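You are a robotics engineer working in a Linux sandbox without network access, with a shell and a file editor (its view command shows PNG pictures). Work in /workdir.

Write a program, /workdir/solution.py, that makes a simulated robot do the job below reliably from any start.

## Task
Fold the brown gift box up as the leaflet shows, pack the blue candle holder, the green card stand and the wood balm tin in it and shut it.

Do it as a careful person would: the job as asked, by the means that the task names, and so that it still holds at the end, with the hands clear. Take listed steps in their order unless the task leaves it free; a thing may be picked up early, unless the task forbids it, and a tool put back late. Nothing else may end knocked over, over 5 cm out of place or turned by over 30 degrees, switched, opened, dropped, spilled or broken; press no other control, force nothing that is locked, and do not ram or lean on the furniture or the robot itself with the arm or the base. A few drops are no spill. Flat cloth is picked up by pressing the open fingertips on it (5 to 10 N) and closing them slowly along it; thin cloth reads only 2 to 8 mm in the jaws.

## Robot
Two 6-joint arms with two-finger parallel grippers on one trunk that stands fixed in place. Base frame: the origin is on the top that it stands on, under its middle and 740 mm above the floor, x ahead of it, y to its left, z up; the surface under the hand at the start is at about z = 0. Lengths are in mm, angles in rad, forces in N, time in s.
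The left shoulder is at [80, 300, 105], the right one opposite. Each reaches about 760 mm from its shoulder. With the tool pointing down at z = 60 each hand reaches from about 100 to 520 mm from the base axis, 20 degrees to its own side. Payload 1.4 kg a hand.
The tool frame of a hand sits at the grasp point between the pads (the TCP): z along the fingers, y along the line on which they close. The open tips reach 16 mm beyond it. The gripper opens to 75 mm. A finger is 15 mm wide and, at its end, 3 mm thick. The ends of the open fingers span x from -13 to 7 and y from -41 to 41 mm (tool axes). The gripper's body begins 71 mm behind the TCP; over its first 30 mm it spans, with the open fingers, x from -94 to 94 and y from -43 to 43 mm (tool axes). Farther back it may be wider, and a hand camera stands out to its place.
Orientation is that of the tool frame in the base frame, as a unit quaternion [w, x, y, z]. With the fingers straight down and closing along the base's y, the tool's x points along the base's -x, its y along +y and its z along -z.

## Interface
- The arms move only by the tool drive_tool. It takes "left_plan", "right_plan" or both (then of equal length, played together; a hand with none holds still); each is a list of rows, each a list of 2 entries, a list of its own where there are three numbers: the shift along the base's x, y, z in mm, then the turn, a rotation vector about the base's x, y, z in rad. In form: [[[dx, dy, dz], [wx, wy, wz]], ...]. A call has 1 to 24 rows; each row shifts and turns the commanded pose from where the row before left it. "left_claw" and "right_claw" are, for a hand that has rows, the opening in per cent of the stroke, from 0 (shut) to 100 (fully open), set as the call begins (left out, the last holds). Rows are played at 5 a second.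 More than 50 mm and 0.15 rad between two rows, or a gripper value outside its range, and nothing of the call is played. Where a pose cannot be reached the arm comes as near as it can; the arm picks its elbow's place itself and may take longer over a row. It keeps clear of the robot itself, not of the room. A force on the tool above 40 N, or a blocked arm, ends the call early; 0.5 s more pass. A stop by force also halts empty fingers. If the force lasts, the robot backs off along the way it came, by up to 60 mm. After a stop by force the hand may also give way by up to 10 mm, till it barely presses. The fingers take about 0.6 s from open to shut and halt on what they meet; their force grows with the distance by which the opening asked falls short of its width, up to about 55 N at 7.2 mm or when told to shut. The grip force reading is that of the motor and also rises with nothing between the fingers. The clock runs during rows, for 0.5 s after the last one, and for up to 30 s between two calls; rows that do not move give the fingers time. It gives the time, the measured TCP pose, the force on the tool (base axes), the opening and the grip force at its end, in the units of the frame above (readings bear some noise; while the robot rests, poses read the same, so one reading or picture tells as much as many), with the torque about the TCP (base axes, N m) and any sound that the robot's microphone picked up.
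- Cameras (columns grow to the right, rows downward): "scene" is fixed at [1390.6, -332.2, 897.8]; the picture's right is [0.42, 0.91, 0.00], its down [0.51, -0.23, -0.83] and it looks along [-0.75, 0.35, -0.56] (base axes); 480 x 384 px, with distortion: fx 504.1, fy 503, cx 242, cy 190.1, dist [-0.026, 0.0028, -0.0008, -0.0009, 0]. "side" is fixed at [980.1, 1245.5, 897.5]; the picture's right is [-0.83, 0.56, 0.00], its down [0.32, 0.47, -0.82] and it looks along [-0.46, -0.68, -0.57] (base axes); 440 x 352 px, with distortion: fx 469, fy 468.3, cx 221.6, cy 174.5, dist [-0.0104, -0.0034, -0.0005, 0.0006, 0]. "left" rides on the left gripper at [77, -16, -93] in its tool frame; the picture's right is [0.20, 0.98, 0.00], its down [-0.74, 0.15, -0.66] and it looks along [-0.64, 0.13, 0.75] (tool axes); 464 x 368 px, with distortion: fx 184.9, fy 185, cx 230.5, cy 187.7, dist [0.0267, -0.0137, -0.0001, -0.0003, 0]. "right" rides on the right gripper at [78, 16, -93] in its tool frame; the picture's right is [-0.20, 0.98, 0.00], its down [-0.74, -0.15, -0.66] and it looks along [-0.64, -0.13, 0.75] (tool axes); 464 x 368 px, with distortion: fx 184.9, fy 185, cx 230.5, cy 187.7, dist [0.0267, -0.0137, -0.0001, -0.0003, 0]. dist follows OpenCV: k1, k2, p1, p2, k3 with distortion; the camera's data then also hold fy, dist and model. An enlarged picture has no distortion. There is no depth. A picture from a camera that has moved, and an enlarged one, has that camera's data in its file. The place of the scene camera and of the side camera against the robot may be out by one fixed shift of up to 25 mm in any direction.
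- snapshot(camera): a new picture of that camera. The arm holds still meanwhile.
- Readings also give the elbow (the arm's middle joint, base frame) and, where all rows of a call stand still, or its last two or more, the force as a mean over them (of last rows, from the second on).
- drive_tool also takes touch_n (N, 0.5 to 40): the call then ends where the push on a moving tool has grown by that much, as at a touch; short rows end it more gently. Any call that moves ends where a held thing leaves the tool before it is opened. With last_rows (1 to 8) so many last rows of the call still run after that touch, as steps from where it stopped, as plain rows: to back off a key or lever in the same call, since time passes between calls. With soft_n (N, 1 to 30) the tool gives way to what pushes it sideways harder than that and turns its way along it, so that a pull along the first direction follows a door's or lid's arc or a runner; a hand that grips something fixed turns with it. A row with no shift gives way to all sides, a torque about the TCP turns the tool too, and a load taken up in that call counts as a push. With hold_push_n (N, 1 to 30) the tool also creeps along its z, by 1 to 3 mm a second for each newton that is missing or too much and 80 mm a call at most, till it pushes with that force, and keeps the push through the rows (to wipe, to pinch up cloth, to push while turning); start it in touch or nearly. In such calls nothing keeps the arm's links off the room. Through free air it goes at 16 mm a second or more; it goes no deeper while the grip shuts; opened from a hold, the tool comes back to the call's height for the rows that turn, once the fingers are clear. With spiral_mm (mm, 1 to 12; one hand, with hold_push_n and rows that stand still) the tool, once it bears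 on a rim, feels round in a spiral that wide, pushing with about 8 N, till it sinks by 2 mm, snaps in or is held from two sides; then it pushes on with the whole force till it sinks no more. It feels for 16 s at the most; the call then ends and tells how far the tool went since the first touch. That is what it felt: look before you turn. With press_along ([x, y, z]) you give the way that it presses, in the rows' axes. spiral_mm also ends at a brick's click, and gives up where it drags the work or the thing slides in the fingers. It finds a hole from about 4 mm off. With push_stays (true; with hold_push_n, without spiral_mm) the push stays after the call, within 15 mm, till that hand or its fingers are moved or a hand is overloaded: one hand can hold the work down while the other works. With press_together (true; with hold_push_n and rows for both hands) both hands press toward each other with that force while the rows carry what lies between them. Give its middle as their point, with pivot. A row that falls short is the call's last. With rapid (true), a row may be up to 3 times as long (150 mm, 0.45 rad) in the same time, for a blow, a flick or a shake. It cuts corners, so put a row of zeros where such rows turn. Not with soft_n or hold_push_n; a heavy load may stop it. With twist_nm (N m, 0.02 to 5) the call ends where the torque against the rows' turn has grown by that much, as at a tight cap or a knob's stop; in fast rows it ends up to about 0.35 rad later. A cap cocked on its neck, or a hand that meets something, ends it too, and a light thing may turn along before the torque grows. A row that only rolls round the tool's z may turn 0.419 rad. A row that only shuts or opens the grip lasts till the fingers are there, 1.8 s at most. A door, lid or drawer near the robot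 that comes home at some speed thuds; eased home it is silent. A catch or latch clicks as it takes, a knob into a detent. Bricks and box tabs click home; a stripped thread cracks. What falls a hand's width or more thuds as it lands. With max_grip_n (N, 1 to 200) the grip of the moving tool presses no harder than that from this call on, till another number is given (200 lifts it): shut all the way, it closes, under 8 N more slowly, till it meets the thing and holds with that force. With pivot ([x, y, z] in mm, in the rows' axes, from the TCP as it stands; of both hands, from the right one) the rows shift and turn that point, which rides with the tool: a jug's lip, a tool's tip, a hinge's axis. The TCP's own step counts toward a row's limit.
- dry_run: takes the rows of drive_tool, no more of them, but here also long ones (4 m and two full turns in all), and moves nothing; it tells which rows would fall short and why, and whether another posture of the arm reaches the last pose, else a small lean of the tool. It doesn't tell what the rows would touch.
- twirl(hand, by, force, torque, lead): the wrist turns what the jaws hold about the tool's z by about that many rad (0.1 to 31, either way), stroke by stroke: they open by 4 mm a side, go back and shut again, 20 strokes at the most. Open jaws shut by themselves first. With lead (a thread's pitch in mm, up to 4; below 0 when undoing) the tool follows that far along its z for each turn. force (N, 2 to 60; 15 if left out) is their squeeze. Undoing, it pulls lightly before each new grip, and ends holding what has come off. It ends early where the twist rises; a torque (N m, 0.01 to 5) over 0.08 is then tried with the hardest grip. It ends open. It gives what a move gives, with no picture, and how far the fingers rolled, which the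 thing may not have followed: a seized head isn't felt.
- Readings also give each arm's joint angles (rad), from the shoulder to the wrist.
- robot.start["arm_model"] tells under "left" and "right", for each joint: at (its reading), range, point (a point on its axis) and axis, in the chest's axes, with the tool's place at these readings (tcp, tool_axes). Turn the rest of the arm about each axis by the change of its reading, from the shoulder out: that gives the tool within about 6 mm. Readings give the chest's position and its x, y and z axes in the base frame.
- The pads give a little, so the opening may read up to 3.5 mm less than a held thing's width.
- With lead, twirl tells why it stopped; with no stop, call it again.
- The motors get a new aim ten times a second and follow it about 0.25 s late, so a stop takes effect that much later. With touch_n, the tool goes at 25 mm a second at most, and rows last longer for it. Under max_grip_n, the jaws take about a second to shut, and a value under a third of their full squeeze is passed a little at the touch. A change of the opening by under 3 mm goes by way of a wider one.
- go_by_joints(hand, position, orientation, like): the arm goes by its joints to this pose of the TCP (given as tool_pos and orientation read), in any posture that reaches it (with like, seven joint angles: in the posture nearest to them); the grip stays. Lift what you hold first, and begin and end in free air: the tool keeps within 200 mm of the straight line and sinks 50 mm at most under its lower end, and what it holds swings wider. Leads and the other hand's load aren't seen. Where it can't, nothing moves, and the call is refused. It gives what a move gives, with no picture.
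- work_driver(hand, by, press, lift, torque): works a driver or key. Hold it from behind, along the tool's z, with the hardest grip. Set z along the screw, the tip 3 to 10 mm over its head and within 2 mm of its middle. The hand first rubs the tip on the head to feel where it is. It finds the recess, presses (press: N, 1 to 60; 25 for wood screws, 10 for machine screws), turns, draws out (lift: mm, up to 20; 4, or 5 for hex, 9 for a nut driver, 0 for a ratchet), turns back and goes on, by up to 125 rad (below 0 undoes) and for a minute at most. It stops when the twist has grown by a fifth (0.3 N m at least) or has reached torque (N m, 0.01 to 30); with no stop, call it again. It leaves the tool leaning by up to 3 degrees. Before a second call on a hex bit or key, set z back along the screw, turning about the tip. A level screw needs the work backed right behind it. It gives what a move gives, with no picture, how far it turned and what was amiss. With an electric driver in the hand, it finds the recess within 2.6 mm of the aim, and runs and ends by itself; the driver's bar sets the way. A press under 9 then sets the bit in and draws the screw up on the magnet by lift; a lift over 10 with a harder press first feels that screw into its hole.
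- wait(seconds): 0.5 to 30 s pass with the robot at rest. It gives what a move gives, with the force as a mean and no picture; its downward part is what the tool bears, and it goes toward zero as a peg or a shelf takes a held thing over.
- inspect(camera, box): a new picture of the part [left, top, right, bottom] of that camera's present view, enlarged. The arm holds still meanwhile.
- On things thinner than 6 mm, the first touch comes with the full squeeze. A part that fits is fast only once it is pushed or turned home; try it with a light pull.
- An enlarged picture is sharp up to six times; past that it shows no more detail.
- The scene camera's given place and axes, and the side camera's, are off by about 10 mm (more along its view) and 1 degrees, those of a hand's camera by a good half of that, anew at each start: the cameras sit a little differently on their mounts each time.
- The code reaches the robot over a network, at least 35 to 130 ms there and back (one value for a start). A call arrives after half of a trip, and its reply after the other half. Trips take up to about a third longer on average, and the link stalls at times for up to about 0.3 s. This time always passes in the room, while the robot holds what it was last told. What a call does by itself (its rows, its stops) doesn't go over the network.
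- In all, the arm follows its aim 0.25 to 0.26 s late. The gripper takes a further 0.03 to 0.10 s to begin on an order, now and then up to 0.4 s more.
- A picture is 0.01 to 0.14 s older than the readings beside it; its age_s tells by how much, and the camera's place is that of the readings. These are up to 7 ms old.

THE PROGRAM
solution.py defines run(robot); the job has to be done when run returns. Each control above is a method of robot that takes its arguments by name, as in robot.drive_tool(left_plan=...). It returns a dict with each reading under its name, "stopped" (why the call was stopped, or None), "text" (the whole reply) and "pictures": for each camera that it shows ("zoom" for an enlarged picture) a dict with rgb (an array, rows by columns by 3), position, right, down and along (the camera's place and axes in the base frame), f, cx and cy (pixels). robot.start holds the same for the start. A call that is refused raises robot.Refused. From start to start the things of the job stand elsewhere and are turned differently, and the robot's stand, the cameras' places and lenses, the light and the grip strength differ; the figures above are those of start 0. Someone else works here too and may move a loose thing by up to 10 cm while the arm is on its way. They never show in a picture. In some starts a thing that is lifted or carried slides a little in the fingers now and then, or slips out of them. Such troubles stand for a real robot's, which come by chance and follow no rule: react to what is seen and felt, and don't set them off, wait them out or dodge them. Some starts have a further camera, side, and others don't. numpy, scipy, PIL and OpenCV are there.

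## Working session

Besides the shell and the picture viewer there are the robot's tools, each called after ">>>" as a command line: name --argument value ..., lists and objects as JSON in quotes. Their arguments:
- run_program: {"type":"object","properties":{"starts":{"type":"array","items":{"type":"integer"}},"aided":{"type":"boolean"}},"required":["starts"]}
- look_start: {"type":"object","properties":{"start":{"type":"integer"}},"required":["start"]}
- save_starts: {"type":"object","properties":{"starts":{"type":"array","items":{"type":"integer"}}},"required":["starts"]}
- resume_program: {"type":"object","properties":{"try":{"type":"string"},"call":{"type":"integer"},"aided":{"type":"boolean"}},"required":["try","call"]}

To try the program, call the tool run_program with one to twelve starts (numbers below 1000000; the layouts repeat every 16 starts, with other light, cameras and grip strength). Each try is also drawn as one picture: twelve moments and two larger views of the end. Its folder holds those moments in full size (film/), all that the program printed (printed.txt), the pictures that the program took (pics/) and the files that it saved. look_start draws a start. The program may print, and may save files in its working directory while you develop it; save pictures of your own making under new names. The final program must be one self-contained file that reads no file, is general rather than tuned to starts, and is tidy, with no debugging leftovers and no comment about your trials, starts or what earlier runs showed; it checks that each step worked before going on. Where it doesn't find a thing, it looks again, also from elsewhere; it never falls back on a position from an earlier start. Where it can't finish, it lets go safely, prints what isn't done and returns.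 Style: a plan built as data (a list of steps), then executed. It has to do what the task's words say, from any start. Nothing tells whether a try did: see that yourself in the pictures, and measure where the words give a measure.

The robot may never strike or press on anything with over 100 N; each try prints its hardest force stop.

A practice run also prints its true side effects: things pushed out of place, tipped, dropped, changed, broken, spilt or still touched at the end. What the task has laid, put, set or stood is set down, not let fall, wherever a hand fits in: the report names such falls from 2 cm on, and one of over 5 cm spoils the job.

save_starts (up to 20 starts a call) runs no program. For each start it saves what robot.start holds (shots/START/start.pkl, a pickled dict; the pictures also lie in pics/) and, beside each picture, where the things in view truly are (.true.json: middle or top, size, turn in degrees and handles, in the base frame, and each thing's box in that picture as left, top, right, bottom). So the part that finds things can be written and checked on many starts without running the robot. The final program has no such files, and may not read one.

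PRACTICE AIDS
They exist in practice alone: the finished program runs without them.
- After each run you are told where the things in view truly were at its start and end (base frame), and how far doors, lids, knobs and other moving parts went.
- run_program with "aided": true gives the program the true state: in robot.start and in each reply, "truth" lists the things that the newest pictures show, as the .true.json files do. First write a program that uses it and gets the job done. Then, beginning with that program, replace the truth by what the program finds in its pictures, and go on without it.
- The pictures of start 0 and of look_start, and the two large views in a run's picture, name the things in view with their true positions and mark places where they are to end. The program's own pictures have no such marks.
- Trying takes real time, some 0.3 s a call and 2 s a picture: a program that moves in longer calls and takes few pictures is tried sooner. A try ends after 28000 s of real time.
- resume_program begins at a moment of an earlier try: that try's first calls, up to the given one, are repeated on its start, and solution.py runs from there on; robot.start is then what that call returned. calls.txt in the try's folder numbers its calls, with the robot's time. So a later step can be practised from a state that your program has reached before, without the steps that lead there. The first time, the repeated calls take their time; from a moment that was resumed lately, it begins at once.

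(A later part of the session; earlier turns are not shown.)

```bash
cd /workdir && ls dev src && wc -l src/*.py
```

```text
dev:
__pycache__
body.py
build.py
data.py
draw.py
ed.py
evalfind.py
evalfit.py
evalglance.py
evalhold.py
evallearn.py
exp.py
fake.py
fake2.py
fake3.py
fake4.py
film.py
harness.py
hold.py
hook.py
items.py
mont.py
old
reach.py
showfit.py
sol.py
sol_old.py
spy.py
tuck.py

src:
10_base.py
20_carton.py
30_see.py
32_match.py
34_measure.py
36_things.py
40_move.py
50_look.py
60_fold.py
70_pack.py
90_plan.py
  224 src/10_base.py
  123 src/20_carton.py
   24 src/30_see.py
  212 src/32_match.py
   37 src/34_measure.py
   66 src/36_things.py
  140 src/40_move.py
  110 src/50_look.py
  376 src/60_fold.py
  252 src/70_pack.py
  114 src/90_plan.py
 1678 total
```

```bash
cd /workdir && cat src/70_pack.py src/90_plan.py
```

```text
# ---------------------------------------------------------------- packing and shutting

COVER = ["back", "lid", "flap", "wing+", "wing-"]
SEARCHED = [(340, -10), (330, 200), (250, -60), (450, 0), (460, 180)]


class Job(Folder):
    """Packs the folded box and shuts it."""

    def __init__(self, robot):
        super().__init__(robot)
        self.packed = set()
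        self.barred = []  # grips on which a finger has met something
        self.flush = False

    def over(self, x, y, heading, z, lean):
        """The left tool with its jaws across a heading, leant away from the shoulder along it."""
        return on_table(x, y, heading) @ shift(z=z) @ turn(Y, -lean) @ shift(-4, 0, 6) @ DOWN

    def find(self, thing, *expected):
        """Looks for a thing where it is expected, then all over the table."""
        for postures, (x, y) in product(LOOKOUTS[:2], [*expected, *SEARCHED]):
            postures = [(out + 12 * (y < 100), aside, roll) for out, aside, roll in postures]
            seen = sight(thing, self.views_of((x, y, 45), postures), (x, y), 180)
            if seen:
                return seen
        raise Trouble(f"the {thing.name} is not to be seen")

    def grips(self, thing, seen):
        """The places and headings at which the jaws can take a thing, the handiest first."""
        outward = bearing(np.array([seen.x, seen.y, 0]) - self.hands.arms[LEFT].points[0])
        turns = wrapped(seen.heading - outward + np.arange(0, 180, thing.period), 180)
        return [(seen.x, seen.y, outward + angle) for angle in sorted(turns, key=abs)]

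    def lean_at(self, grip):
        return self.easiest([(20,), (30,), (38,), (45,)], lambda a: [self.over(*grip, z, a) for z in (19, 80)])[0]

    def hover(self, thing, seen):
        """Brings the jaws over a thing and makes sure that it has not been moved; gives its neighbours too."""
        for _ in range(4):
            grip = self.grips(thing, seen)[0]
            self.hands.swing(LEFT, self.over(*grip, 95, self.lean_at(grip)), OPEN)
            views = [self.picture(LEFT)]
            around = {other: sight(other, views, grip[:2], 120) for other in THINGS}
            seen = around.pop(thing) or self.find(thing, grip[:2])
            if np.hypot(seen.x - grip[0], seen.y - grip[1]) < 12:
                return seen, {other: place[1:] for other, place in around.items() if place}
        raise Trouble(f"the {thing.name} does not stay in its place")

    def pack(self, thing, in_turn=True):
        """Sets a thing down on its spot in the box. A neighbour that leaves the fingers no room goes in first."""
        hands, opening = self.hands, thing.width + 20
        seen, neighbours = self.hover(thing, self.find(thing))

        def in_the_way(grip):
            fingers = list(product((-18, -4, 10), np.outer((-1, 1), (opening / 2, opening / 2 + 6)).flat, [0]))
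            return [other for other, place in neighbours.items()
                    if top_at(other, place, carry(on_table(*grip), fingers))[0].min() < 3]

        def drawbacks(grip):
            return len(in_the_way(grip)) + sum((np.abs(np.subtract(grip, old)) < 25).all() for old in self.barred)

        source = min(self.grips(thing, seen), key=drawbacks)
        first = set(in_the_way(source)) - self.packed
        if first and in_turn:
            self.pack(first.pop(), False)
        else:
            self.transfer(thing, source, opening)

    def transfer(self, thing, source, opening):
        hands, lean = self.hands, self.lean_at(source)
        goal = (*self.carton.at(*thing.spot, 0)[:2], self.carton.place[2] + 180)
        hands.swing(LEFT, self.over(*source, 70, lean), opening)
        hands.move(LEFT, self.over(*source, 19, lean), pace=15)
        if hands.lag(LEFT) > 7:
            self.barred.append(source)
            raise Trouble(f"a finger has come down on something by the {thing.name}")
        hands.grasp(LEFT, thing.name, thing.width - 5, thing.width + 3, 40)
        hands.move(LEFT, self.over(*source, 80, lean), self.over(*goal, 80, lean), carrying=True)
        hands.move(LEFT, self.over(*goal, 18, lean), pace=15)
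        hands.claw(LEFT, thing.width + 10)
        hands.move(LEFT, self.over(*goal, 90, lean))
        seen = self.find(thing, goal[:2])
        if np.hypot(seen.x - goal[0], seen.y - goal[1]) < 20:
            self.packed.add(thing)

    def hold_lid(self):
        """Raises the lid by one wing, and clamps it with the right jaws, which press the other wing flat."""
        hands = self.hands

        def fork(v, inside):
            lid = self.carton.crease("lid")
            return pointing(carry(lid, (86, -v, inside)), lid[:3, :3] @ (-sin(12), cos(12), 0), -lid[:3, 0])

        self.hold_wing(25)
        hold = inverse(self.carton.crease("lid")) @ hands.arms[LEFT].true_tool()
        arc = [pose(self.carton.way(-20 * (angle / 84) ** 3, 0, 0)) @ self.on_wing(angle, 25)
               for angle in stages(self.carton.folds["back"], 84, 5)]
        hands.move(LEFT, *arc, force=(0, 0, -1.5), carrying=True)
        # The creases' spring keeps the wall short of the hand's arc, and the box slides a little instead.
        self.carton.folds.update(back=67, lid=13)
        self.carton.place[:2] += (hands.arms[LEFT].true_tool() - self.carton.crease("lid") @ hold)[:2, 3]
        hands.swing(RIGHT, fork(175, 4), 40)
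        self.glance()
        hands.move(RIGHT, fork(104, 3))
        hands.move(RIGHT, fork(88, 4), fork(74, 9), fork(60, 9), pace=8)
        hands.move(RIGHT, fork(48, 5), claw=24, pace=4)
        hands.move(RIGHT, fork(46, 3), claw=0, pace=4)
        hands.grasp(RIGHT, "lid", 3, 9)
        self.carton.folds["wing+"] = 175
        hands.claw(LEFT, 28)
        hands.move(LEFT, hands.goals[LEFT] @ shift(z=-40))
        hands.move(LEFT, pose(self.carton.way(0, -28, 10)) @ hands.goals[LEFT], claw=0)

    def glance(self):
        """Measures the box and its raised lid from where the hands are."""
        match = self.fit_lid([self.picture(LEFT), self.picture(RIGHT)])
        if match.share > 0.4:
            self.carton = match.carton

    def measure_hold(self):
        """Where the right tool holds the lid. Its fingertips tell the lid's slant better than the pictures do."""
        self.glance()
        tool = self.hands.arms[RIGHT].true_tool()
        out, _, inside = carry(inverse(self.carton.crease("lid")) @ tool, TIP * Z)
        self.carton.folds["lid"] += np.degrees((inside - 0.75 * CARD) / out)
        return inverse(self.carton.crease("lid")) @ tool

    def fit_lid(self, views):
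        return Match(views, self.carton, (1.5, 0.006), (8, 2), ("back", "lid", "wing+", "wing-"), (24, 12, 4, 2.5, 2))

    def on_flap(self, lid, fold=114, off=0):
        flap = self.carton.folded({"back": 90, "lid": lid}).crease("flap", fold)
        return pointing(carry(flap, (np.interp(lid, (72, 79), (29, 22)), 0, -CARD / 2 - off)),
                        self.carton.way(-0.45, 0, -1), self.carton.way(0, -1, 0)) @ shift(y=3)

    def on_lid(self, lid, off=0):
        return pointing(carry(self.carton.folded({"back": 90}).crease("lid", lid), (120, 25, -CARD / 2 - off)),
                        self.carton.way(-0.2, 0, -1), self.carton.way(0, -1, 0))

    def touch_lid(self):
        """Takes the left fingertips from the tucked flap onto the lid."""
        clear = self.on_flap(79, 92, 7)
        self.hands.move(LEFT, clear, shift(z=40) @ clear, self.on_lid(79, 20))
        self.hands.move(LEFT, self.on_lid(79), force=(0, 0, -1), pace=6)
        self.carton.folds.update({"back": 90, "lid": 79, "flap": 90, "wing+": 104})

    def release_lid(self):
        """The right jaws leave low, so that the flattened wing unfolds inside the wall."""
        hands = self.hands
        opened = shift(z=10) @ hands.goals[RIGHT]
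        hands.move(RIGHT, opened, opened, claw=32, pace=4, force=(0, 0, -1.5))
        for sunk, out in ((4, 15), (8, 30)):
            hands.move(RIGHT, shift(z=-sunk) @ opened @ shift(z=-out), pace=8, force=(0, 0, -1.5))
        hands.move(RIGHT, opened @ shift(z=-70), pace=10)

    def square_wing(self):
        """The wing unfolds not quite to the wall; the right fingertips draw it there by its front edge."""
        def at(out, v):
            lid = self.carton.folded({"back": 90}).crease("lid", 79)
            return pointing(carry(lid, (out, -v, 16)), self.carton.way(0, -1, -0.25), self.carton.way(-1, 0, 0), 5)

        self.hands.move(RIGHT, at(147, 125), claw=0)
        self.glance()
        self.hands.move(RIGHT, at(147, 95))
        self.hands.move(RIGHT, at(147, 69), pace=4)
        self.hands.move(RIGHT, at(135, 70), pace=4)
        self.hands.move(RIGHT, at(131, 79), pace=4)
        self.hands.move(RIGHT, at(130, 90), pace=4)
        self.hands.move(RIGHT, at(135, 125))

    def press_lid(self):
        """Presses the lid down for as long as it gives way."""
        hands = self.hands
        for lid in (83, 87, 90):
            if hands.lag(LEFT) < 4:
                hands.move(LEFT, self.on_lid(lid), force=(0, 0, -3 if lid < 90 else -7), pace=5)
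        self.flush = hands.lag(LEFT) < 4
        if self.flush:
            self.carton.folds["lid"] = 90
        hands.move(LEFT, shift(z=30) @ hands.goals[LEFT], pace=5)
        hands.rise(LEFT, 140)
        hands.park(RIGHT)

    def shut(self):
        """The right hand brings the lid down, while the left one tucks the free wing and the flap in."""
        hands = self.hands

        def at(lid, back=90):
            return self.carton.folded({"back": back, "lid": lid})

        def holding(lid, back=90):
            return shift(z=-1) @ at(lid, back).crease("lid") @ hold

        def on_wing(lid, fold=108, off=0):
            return pointing(carry(at(lid).crease("wing-", fold), (30, -10, -CARD / 2 - off)),
                            self.carton.way(-0.3, 0.4, -1), self.carton.way(0, 1, 0), 5)

        def tuck(on, lids, push):
            hands.play({LEFT: hands.route(LEFT, map(on, lids), self.carton.way(*push), 8),
                        RIGHT: hands.route(RIGHT, map(holding, lids), -self.carton.way(*push), 8)})

        self.hold_lid()
        hands.swing(LEFT, pose(self.carton.way(0, -22, 10)) @ on_wing(24, 55, 22))
        hold = self.measure_hold()
        start = np.array([self.carton.folds["lid"], self.carton.folds["back"]])
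        hands.move(RIGHT, *[holding(*start + part * ((24, 90) - start)) for part in stages(0, 1, 0.12)], carrying=True)
        self.carton = at(24)
        hold = self.measure_hold()
        hands.move(LEFT, on_wing(24, 35, 14), on_wing(24, 55, 8))
        tuck(on_wing, [24], (0, 2, 0))
        tuck(on_wing, stages(24, 52, 2.5), (0, 2, 0))
        hands.move(LEFT, on_wing(52, 70, 15), shift(z=90) @ on_wing(52, 70, 15))

        # A flap that lands on the front wall holds the right hand up; the lid is then raised for another go.
        for lid in (52, 76, 76):
            hands.move(RIGHT, *map(holding, stages(lid, 64, 4)), carrying=True)
            self.carton = at(64).folded({"wing-": 88})
            hold = self.measure_hold()
            hands.swing(LEFT, shift(z=50) @ self.on_flap(64, 45, 15))
            hands.move(LEFT, self.on_flap(64, 45, 8), self.on_flap(64, 75))
            tuck(self.on_flap, [64], (-2, 0, 0))
            tuck(self.on_flap, stages(64, 79, 2), (-2, 0, 0))
            if hands.lag(RIGHT) < 5:
                break
            hands.move(LEFT, self.on_flap(79, 75, 25), shift(z=70) @ self.on_flap(79, 75, 60))
        self.touch_lid()
        self.release_lid()
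        self.square_wing()
        self.press_lid()

    def tuck_flap(self):
        """Shuts a lid that stands ajar: the right hand presses it down while the left one tucks the flap."""
        hands, slant = self.hands, min(76, self.carton.folds["back"] + self.carton.folds["lid"] - 90)
        start = max(slant, 64)

        def pressing(lid, off=0):
            frame = self.carton.folded({"back": 90}).crease("lid", lid)
            return (pointing(carry(frame, (48, -55, -CARD / 2 - off)), self.carton.way(0.15, -1, -0.5), -Z, 5),
                    frame[:3, 2] * (0 if off else 4))

        hands.swing(RIGHT, pressing(slant, 45)[0], 0)
        hands.move(RIGHT, pressing(slant, 10))
        hands.move(RIGHT, *map(pressing, stages(slant, start, 3)), pace=5)
        hands.swing(LEFT, shift(z=50) @ self.on_flap(start, 55, 15), 0)
        hands.move(LEFT, self.on_flap(start, 55, 8), self.on_flap(start, 85))
        hands.move(LEFT, self.on_flap(start), force=self.carton.way(-2.5, 0, 0), pace=4)
        hands.play({LEFT: hands.route(LEFT, map(self.on_flap, stages(start, 80, 2)), self.carton.way(-2.5, 0, 0), 8),
                    RIGHT: hands.route(RIGHT, map(pressing, stages(start, 80, 2) + 3), pace=8)})
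        self.touch_lid()
        hands.move(RIGHT, pressing(80, 45))
        self.press_lid()
# ---------------------------------------------------------------- the plan

# A step is tried until its check holds. After each try the carton is looked at, the watched panels above all.
# After a failed try the plan goes back by so many steps; a step that is not vital may stay short of its check.
Step = namedtuple("Step", "what action check watched place tries back vital", defaults=((), None, 3, 0, True))


def do(method, *arguments):
    return lambda job: method(job, *arguments)


def folded(name, least):
    return lambda job: job.carton.folds[name] >= least


def lies_at(place):
    return lambda job: job.away_from(place) < 24


def creasing(what, name, place, *alongs):
    return Step(f"crease {what}", do(Job.crease, name, alongs), folded(name, 50), [name], place, tries=12)


def bending(what, method, name, least):
    return Step(what, do(method, name), folded(name, least), [name], FRONT_PLACE, tries=2, vital=False)


def packing(thing):
    return Step(f"pack the {thing.name}", do(Job.pack, thing), lambda job: thing in job.packed, tries=5)


def is_rolled(job):
    return job.carton.folds["front"] > 80 and job.carton.folds["top"] + job.carton.folds["inner"] > 160


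def is_locked(job):
    return job.hands.clicks >= 2


def is_shut(job):
    return job.flush and all(job.carton.folds[name] > (85 if name in LONG_FOLDS else 40) for name in COVER)


PLAN = [
    Step("find the blank", Job.survey, lambda job: job.carton is not None, ["side-"]),
    creasing("the first side", "side-", None, 0, -25, -45),
    Step("free the blank from what lies on it", Job.draw_out, lambda job: job.overlap is None, ["side-"], vital=False),
    Step("turn the front to the right hand", do(Job.bring, TO_FRONT_PLACE), lies_at(FRONT_PLACE)),
    creasing("the second side", "side+", FRONT_PLACE, 0),
    bending("stand the first side up", Job.press_side, "side-", 82),
    bending("stand the second side up", Job.press_side, "side+", 82),
    bending("turn the second back ear in", Job.turn_ear, "back ear+", 70),
    bending("turn the second front ear in", Job.turn_ear, "front ear+", 70),
    bending("turn the first back ear in", Job.turn_ear, "back ear-", 70),
    bending("turn the first front ear in", Job.turn_ear, "front ear-", 70),
    bending("right the first side", Job.right_side, "side-", 80),
    Step("roll the front wall over the ears", Job.roll_front, is_rolled, ["front", "inner"], FRONT_PLACE, back=5),
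    Step("press the tabs into the slots", Job.lock_front, is_locked, ["inner"], FRONT_PLACE, back=1),
    bending("square the second back ear", Job.sweep_ear, "back ear+", 84),
    bending("square the first back ear", Job.sweep_ear, "back ear-", 84),
    Step("turn the lid to the left hand", do(Job.bring, TO_LID_PLACE), lies_at(LID_PLACE), ["wing+"]),
    creasing("the first wing", "wing+", LID_PLACE, -14),
    creasing("the second wing", "wing-", LID_PLACE, 14),
    creasing("the flap", "flap", LID_PLACE, 0),
    Step("raise the back wall", Job.raise_back, folded("back", 8), ["back"]),
    packing(HOLDER),
    packing(STAND),
    packing(TIN),
    Step("bring the lid down, wings and flap inside", Job.shut, folded("lid", 45), COVER, tries=4),
    Step("press the lid shut", Job.tuck_flap, is_shut, COVER, back=1),
]


def attempt(job, step):
    doubt = False
    try:
        if step.place and not lies_at(step.place)(job):
            job.bring([step.place])
            job.look(*step.watched)
        if job.carton and not set(step.watched) <= set(job.watched):
            job.look(*step.watched)
        step.action(job)
    except Trouble as trouble:
        print(f"{step.what}: {trouble}")
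        job.let_go()
        doubt = True
    if job.carton:
        job.look(*step.watched, doubt=doubt)


def execute(job, plan, index=0):
    """Works through a plan and takes the hands clear; returns the steps that are left undone."""
    tries = [0] * len(plan)
    try:
        while index < len(plan):
            step = plan[index]
            if step.check(job) or tries[index] == step.tries and not step.vital:
                index += 1
            elif tries[index] == step.tries:
                break
            else:
                tries[index] += 1
                attempt(job, step)
                if not step.check(job):
                    index -= step.back
    except Trouble as trouble:
        print(f"Giving up: {trouble}")
    job.let_go()
    return plan[index:]


def run(robot):
    undone = execute(Job(robot), PLAN)
    print("Not done: " + "; ".join(step.what for step in undone) if undone else "The box is packed and shut.")
```

```bash
cd /workdir && cat dev/harness.py && cat solution.py && cat src/40_move.py && cat t e
```

```text
"""development harness: run = make(...).  out.txt: a line an attempt; trace.txt: a line a call; data.pkl: pictures + truth; state.pkl: for resume"""
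import os; os.environ['OMP_NUM_THREADS']=os.environ['OPENBLAS_NUM_THREADS']='1'
import sys,pickle,traceback,time,shutil,copy
import sol
from sol import *
from spy import SH
cv2.setNumThreads(1)
I=lambda v:' '.join('%.0f'%x for x in v)
def short(k): return k.replace('front ear','fe').replace('back ear','be').replace('side','s').replace('wing','w')
def where(n=2): return ' '.join([f'{f.name}:{f.lineno}' for f in traceback.extract_stack() if f.filename.endswith('sol.py') and f.name not in('execute','attempt','<lambda>','play','drive','call','move','swing','claw','wait')][:n])
def stream(path):
    with open(path,'rb') as f:
        while True:
            try: yield pickle.load(f)
            except EOFError: return
class Spy:
    def __init__(s,robot):
        s.r=robot;s.start=robot.start;s.Refused=robot.Refused;s.f=open('out.txt','w');s.tr=open('trace.txt','w');s.job=None;s.t=0;s.n=0
        s.folds={};s.place=None;s.tilt=0;s.things={};s.shown={};s.note(robot.start);s.G=np.eye(4)
    def p(s,*a): print(*a,file=s.f,flush=True);print('#',*a,file=s.tr,flush=True)
    def note(s,r):
        s.fresh=set()
        for t in r.get('truth') or []:
            s.things[t['name']]=t;k=SH.get(t['name'][15:])
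            if 'moves' in t and k: s.folds[k]=t['now'];s.fresh.add(k)
            if t['name']=='brown gift box': s.place=np.array([*t['centre'][:2],wrapped(t['yaw']-90)]);s.tilt=t['tilt']
    def state(s,shown,tol=1.5):
        if s.place is None: return ''
        ch={k:v for k,v in sorted(s.folds.items()) if abs(v-shown.get(k,0))>tol};shown.update(ch)
        return f"| {I(s.place)}{' t%d'%s.tilt if s.tilt else ''} "+' '.join(f'{short(k)}={v:.0f}' for k,v in ch.items())
    def truth(s):
        if s.place is None: return None
        F=s.G@on_table(*s.place);return Carton([*F[:2,3],bearing(F[:,0])]).folded(s.folds)
    def __getattr__(s,n):
        def f(**k):
            r=getattr(s.r,n)(**k);s.n+=1;s.note(r);s.t=r.get('t',s.t)
            if r.get('pictures'): s.pic=list(r['pictures'].values())[0]
            return r
        return f
def pack(p): return {**p,'rgb':cv2.imencode('.png',np.asarray(p['rgb']))[1]}
def unpack(p): return {**p,'rgb':cv2.imdecode(p['rgb'],1)}
def make(vision='truth',last=99,src=None,at=None,first=None,film=(),patch=None,each=None,limit=2100):
    def run(robot):
        g=Spy(robot);t0=time.time();shutil.copy(sol.__file__,'sol_used.py');data=open('data.pkl','wb');states=open('state.pkl','wb');shots=open('film.pkl','wb');shown={};cams={}
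        def dump(f,x): pickle.dump(x,f);f.flush()
        def zoom(tag):
            for cam in('scene','side'):
                try:
                    if cam not in cams: cams[cam]=View(robot.snapshot(camera=cam)['pictures'][cam]);g.n+=1
                except robot.Refused: continue
                v=cams[cam];p=g.truth().at(-20,0,50);(x,y),(H,W)=v.pixels(p),v.rgb.shape[:2];a=min(210*v.focal[0]/np.linalg.norm(p-v.frame[:3,3]),W/2-1);b=a*H/W;x=np.clip(x,a,W-a);y=np.clip(y,b,H-b)
                g.inspect(camera=cam,box=[int(round(q)) for q in(x-a,y-b,x+a,y+b)]);dump(shots,(tag,cam,pack(g.pic)))
        def call(H,control,**k):
            r=Hands.call(H,control,**k)
            if time.time()-t0>limit or g.tilt>40 or g.things.get('red t-shirt',{'centre':[-99]})['centre'][0]>40: raise RuntimeError('guard')
            if control!='wait':
                o=f'{g.n} {g.t:.0f} {where()}';M=(j.carton.frame if j.carton else np.eye(4))[:3,:3].T
                for h,A in H.arms.items():
                    if h+'_plan' in k or 'hand' in k: o+=f" {h[0].upper()} {I(M@(carry(A.true_tool(),16*Z)-carry(H.goals[h],16*Z)))} F {I(M@A.force)} o{A.opening:.0f}"
                bad=[l[:110] for l in r['text'].split('\n') if 'out of reach' in l or l.startswith('stopped') or 'heard' in l]
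                print(o,g.state(g.shown),*bad,file=g.tr,flush=True)
                if bad and 'click' not in bad[0]: g.p('  !!',g.n,where(),*[b.replace('out of reach, approached as far as the arm can','') for b in bad])
                if 'pull' in where(3): g.p('  draw',o[:90],g.state({}) [:22],g.things.get('red t-shirt',{}).get('centre'))
                if any(f in where(3) for f in film) and 'look' not in where(3): zoom(f'{g.n} {where(1)}')
            return r
        class H2(Hands): pass
        H2.call=call
        def diff(c):
            t=g.truth()
            if t is None: return ''
            e=c.place-t.place;e[2]=wrapped(e[2]);bad={short(k):round(c.folds[k]-t.folds[k]) for k in t.folds if abs(c.folds[k]-t.folds[k])>7}
            return f' ERR {I(e)} {bad}' if np.abs(e/[3.5,3.5,1.6]).max()>1 or bad else ''
        class J(Job):
            def picture(s,side,*a):
                v=Job.picture(s,side,*a);v.raw=(side,pack(g.pic),v.joints,{h:(A.joints,A.opening) for h,A in s.hands.arms.items()});return v
            def log(s,kind,views,*a): dump(data,dict(kind=kind,where=where(),n=g.n,step=s.step,args=a,views=[v.raw for v in views],prior=copy.deepcopy(s.carton),truth=g.truth(),G=g.G,things={k:t for k,t in g.things.items() if 'gift' not in k},arms=s.hands.arms))
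            def learn(s,views):
                s.log('learn',views);t=g.truth()
                if vision=='truth':
                    M=[Match([v],t,camera=(12,.04)) for v in views];c=calibrate(list(s.hands.arms.values()),[(v,m) for v,m in zip(views,M) if m.share>.55],t);g.p('shares',I([100*m.share for m in M]))
                else: c=Job.learn(s,views)
                if t is not None:
                    g.p('gauge',(c.place-t.place).round(1))
                    if np.abs(c.place-t.place).max()<15: g.G=on_table(*c.place[:2],(c.place[2]+t.place[2])/2)@inverse(t.frame)
                return c
            def fit(s,views,names,*a):
                s.log('fit',views,names,*a)
                if vision=='truth': return type('M',(),dict(carton=g.truth(),share=1))
                m=Job.fit(s,views,names,*a)
                if m.share<.58: g.p(f'  share {g.n} {m.share:.2f} {m.count}',diff(m.carton))
                return m
            def fit_lid(s,views):
                s.log('fit',views,());m=Job.fit_lid(s,views)
                if m.share<.5 or diff(m.carton): g.p(f'  glance {g.n} {m.share:.2f} {m.count}',diff(m.carton))
                return m
        def sight2(thing,views,*a):
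            j.log('find',views,thing.name,*a);s=sight(thing,views,*a);t=g.things.get(thing.name)
            if t:
                p=carry(g.G,t['centre'])
                if (not s and len(views)>1) or s and (s.score<.66 or np.hypot(s.x-p[0],s.y-p[1])>6): g.p('  sight',g.n,thing.name,len(views),I(p),s and f'{s.score:.2f} {I([s.x-p[0],s.y-p[1]])}')
            elif not s: g.p('  not seen',g.n,thing.name)
            return s
        sol.sight=sight2
        if src:
            st=[e for e in stream(f'/workdir/runs/{src}/state.pkl') if e['n']==at][0];j=J.__new__(J);vars(j).update(st['job']);j.hands=H2.__new__(H2);vars(j.hands).update(st['hands'],robot=g)
            g.G,g.n,g.folds,g.things=st['G'],at,{**st['folds'],**g.folds},{**st['things'],**g.things};start=st['index'] if first is None else first;shown.update(g.folds)
        else: j=J(g);j.hands.__class__=H2;start=0
        if patch: patch(j,g)
        real=sol.attempt
        def attempt(job,step):
            job.step=i=[id(x) for x in PLAN].index(id(step));c=time.process_time()
            if each: each(job,step,g)
            try: return real(job,step)
            finally:
                k=job.carton
                g.p(f'{i} {step.what[:22]} n{g.n} t{g.t:.0f} c{time.process_time()-c:.0f}',g.state(shown)+diff(k) if g.place is not None and k else k and f"{I(k.place)} "+' '.join(f'{short(n)}={k.folds[n]:.0f}' for n in step.watched))
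                dump(states,dict(n=g.n,index=i,G=g.G,folds=g.folds,things=g.things,job={a:b for a,b in vars(job).items() if a!='hands'},hands={a:b for a,b in vars(job.hands).items() if a!='robot'}))
        sol.attempt=attempt;sol.print=lambda *a:g.p('  >',*[str(x)[:120] for x in a])
        try:
            left=execute(j,PLAN[:last],start);g.p('LEFT UNDONE '+left[0].what if left else 'DONE')
        except Exception:
            e=traceback.format_exc().split('\n');g.p(*[l[-45:] for l in e if 'File' in l][2:],e[-2])
        g.p('real',round(time.time()-t0),'cpu',round(time.process_time()))
    return run
import sys; sys.path.insert(0,'/workdir/dev')
from harness import *
def patch(j,g):
    def square(self):
        H=self.hands
        for k,(yaw,d,path) in enumerate([(0,18,[(146,69),(130,70),(126,79),(124,90)]),(-.35,18,[(144,72),(131,73),(126,81),(124,92)]),(.2,18,[(146,71),(131,75),(127,81),(124,92)])]):
            def at(out,v):
                lid=self.carton.folded({"back":90}).crease("lid",79)
                return pointing(carry(lid,(out,-v,d)),self.carton.way(yaw,-1,-.25),self.carton.way(-1,0,0),5)
            H.move(RIGHT,at(147,125),claw=0)
            if k:
                self.glance();H.move(RIGHT,at(118,95));H.move(RIGHT,at(118,76),pace=4);H.move(RIGHT,at(118,100),at(147,125))
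            self.glance();H.move(RIGHT,at(path[0][0],95));o=f"{yaw} w{g.folds['wing+']}"
            for i,p in enumerate(path):
                H.move(RIGHT,at(*p),pace=3)
                o+=f" | {I(carry(inverse(g.truth().crease('lid'))@H.arms[RIGHT].true_tool(),(5,0,16)))} w{g.folds['wing+']:.0f} l{g.folds['lid']:.0f} @{I(g.place)}"
                if k==0 and i==1: self.picture(RIGHT)
            H.move(RIGHT,at(135,125));g.p(o)
    Job.square_wing=square
run=make(vision='real',src='077_start157',at=708,first=24,last=25,patch=patch)
# ---------------------------------------------------------------- moving

PARKED = {LEFT: ((420, 480, 160), 20), RIGHT: ((330, -280, 170), 25)}


class Hands:
    """Moves the two arms to true poses."""

    def __init__(self, robot):
        self.robot = robot
        self.arms = {side: Arm(robot.start, side) for side in (LEFT, RIGHT)}
        self.goals = {side: arm.true_tool() for side, arm in self.arms.items()}
        self.clicks = 0

    def call(self, control, **arguments):
        try:
            reply = getattr(self.robot, control)(**arguments)
        except self.robot.Refused as refusal:
            raise Trouble(f"the robot refused a move: {refusal}") from refusal
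        for arm in self.arms.values():
            arm.take(reply)
        self.clicks += "".join(re.findall("heard:.*", reply["text"])).count("click")
        return reply

    def wait(self, seconds=0.5):
        self.call("wait", seconds=seconds)

    def drive(self, paths, claws, options):
        plans = {side + "_claw": min(100.0, 100 * opening / OPEN)
                 for side, opening in claws.items() if opening is not None}
        for side, path in paths.items():
            tools = [self.arms[side].forward(joints) for joints in [self.arms[side].aim] + path]
            plans[side + "_plan"] = [difference(a, b).reshape(2, 3).tolist() for a, b in zip(tools, tools[1:])]
        reply = self.call("drive_tool", **plans, **options)
        for side, path in paths.items():
            self.arms[side].aim = path[-1]
        return reply

    def play(self, paths, claws=None, carrying=False, **options):
        """Plays lists of motor angles, a row each. Card that leaves a hand that is not carrying it is no trouble."""
        count = max(map(len, paths.values()))
        paths = {side: path + path[-1:] * (count - len(path)) for side, path in paths.items()}
        for first in range(0, count, 24):
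            reply = self.drive({side: path[first:first + 24] for side, path in paths.items()}, claws or {}, options)
            stop = reply["stopped"] or "".join(re.findall(".*out of reach", reply["text"]))
            if not stop:
                continue
            played = first + max([int(row) - 1 for row in re.findall(r"row (\d+)", stop)] + [0])
            rests = {side: paths.get(side, [])[played:] or [arm.aim] for side, arm in self.arms.items()}
            for side in self.arms if reply["stopped"] else paths:
                self.arms[side].aim = self.arms[side].joints
            if carrying or "held thing" not in stop:
                self.goals = {side: arm.true_tool() for side, arm in self.arms.items()}
                raise Trouble(stop)
            self.play({side: self.rows(side, self.arms[side].aim, rest[0], 40) + rest[1:]
                       for side, rest in rests.items()}, claws, **options)
            return

    def rows(self, side, start, end, pace):
        """Motor angles from one posture to another, in rows of at most so many mm."""
        arm, count = self.arms[side], 1
        while True:
            path = [start + (end - start) * i / count for i in range(count + 1)]
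            tools = [arm.forward(joints) for joints in path]
            steps = np.array([difference(a, b) for a, b in zip(tools, tools[1:])]).reshape(-1, 2, 3)
            excess = (np.linalg.norm(steps, axis=2) / [pace, 0.145]).max()
            if excess <= 1:
                return path[1:]
            count = int(count * excess) + 1

    def route(self, side, targets, force=(0, 0, 0), pace=35):
        """Rows along straight lines through poses, each alone or paired with the force to exert there."""
        arm, path, last = self.arms[side], [self.arms[side].aim], self.goals[side]
        for target in targets:
            target, push = target if isinstance(target, tuple) else (target, force)
            step = difference(last, target)
            count = int(max(np.linalg.norm(step[:3]) / (0.9 * pace), np.linalg.norm(step[3:]) / 0.13)) + 1
            for i in range(1, count + 1):
                path += self.rows(side, path[-1], arm.order(advance(last, step * i / count), path[-1], push), pace)
            last = target
        self.goals[side] = last
        return path[1:]

    def move(self, side, *targets, claw=None, force=(0, 0, 0), pace=35, **options):
        self.play({side: self.route(side, targets, force, pace)}, {side: claw}, **options)

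    def swing(self, side, target, claw=None):
        """Goes to a pose by the joints."""
        arm = self.arms[side]
        path = self.rows(side, arm.aim, arm.order(target, arm.home), 45)
        self.goals[side] = target
        self.play({side: path}, {side: claw}, max_grip_n=200)

    def claw(self, side, opening, force=200):
        self.play({side: [self.arms[side].aim] * (2 if opening else 5)}, {side: opening}, max_grip_n=force)

    def grasp(self, side, what, least, most, force=200):
        """Shuts the jaws and checks by their opening that they hold the thing."""
        self.claw(side, 0, force)
        if not least <= self.arms[side].opening <= most:
            raise Trouble(f"the {side} hand missed the {what}")

    def lag(self, side):
        """How far something holds the fingertips above their goal."""
        return (carry(self.arms[side].true_tool(), TIP * Z) - carry(self.goals[side], TIP * Z))[2]

    def settle(self, side):
        """Nudges the joints of a free hand over the last bit, on which their friction has stopped them."""
        arm = self.arms[side]
        self.play({side: [arm.aim + np.clip(arm.aim - arm.joints, -0.025, 0.025)] * 3 + [arm.aim]})

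    def park(self, side):
        parked = self.arms[side].held(*PARKED[side])
        if np.abs(self.goals[side] - parked).max() > 1:
            self.rise(side, 110)
            self.swing(side, parked, OPEN)
            self.align(side)

    def rise(self, side, height):
        if self.goals[side][2, 3] < height - 1:
            self.move(side, shift(z=height - self.goals[side][2, 3]) @ self.goals[side])

    def let_go(self, side):
        """Frees a hand from whatever it touches, as far as it can."""
        arm = self.arms[side]
        with suppress(Trouble):
            self.move(side, shift(z=6) @ arm.true_tool())
            self.move(side, shift(z=6) @ self.goals[side], claw=(arm.opening + 22) * (arm.opening > 1), max_grip_n=200)
            self.move(side, self.goals[side] @ shift(z=-50), pace=15)
        with suppress(Trouble):
            self.rise(side, 110)

    def align(self, side):
        """Rows are relative and their sum drifts near the joints' ends; this sets the aim anew, in free air."""
        arm = self.arms[side]
        tool = arm.forward(arm.aim)
        self.call("go_by_joints", hand=side, position=tool[:3, 3].tolist(), like=np.insert(arm.aim, 2, 0).tolist(),
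                  orientation=np.roll(Rotation.from_matrix(tool[:3, :3]).as_quat(), 1).tolist())


#!/bin/bash
# ./t RUN first last [all]
awk -v a=$2 -v b=$3 -v all=$4 '$1>=a && $1<=b && $1!="#" && (all || $0!~/ look:/)' /workdir/runs/$1/trace.txt | sed 's/ [a-z_]*:/ :/2' | cut -c1-160
#!/bin/bash
# only the exceptions of a run
cd /workdir; n=${1:-$(ls -d runs/* | tail -1 | cut -c6-8)}; for d in runs/${n}*; do echo "== $d steps: $(grep -oE '^[0-9]+ ' $d/out.txt | uniq -c | awk '{printf "%s ", ($1>1?$2"x"$1:$2)}')"; grep -E "^ |ERR|^[A-Zr]" $d/out.txt | grep -vE "ERR -?[0-3] -?[0-3] -?[012] .'(flap|fe.)': -?([0-9]|1[0-2]).$" | grep -v "^  draw\|sight .* 1 .*None" | grep -v "held thing left.*measured\|  > .*stopped" | sed -E 's/^([0-9]+) ([a-z]+) .* (n[0-9]+) t[0-9]+ c[0-9]+ /\1 \2 \3 /; s/stopped in row [0-9]+ //; s/the force on the tool passed its limit at//; s/\(the reading.*//; s/; *the tool backed.*//' | cut -c1-150; done; true
```

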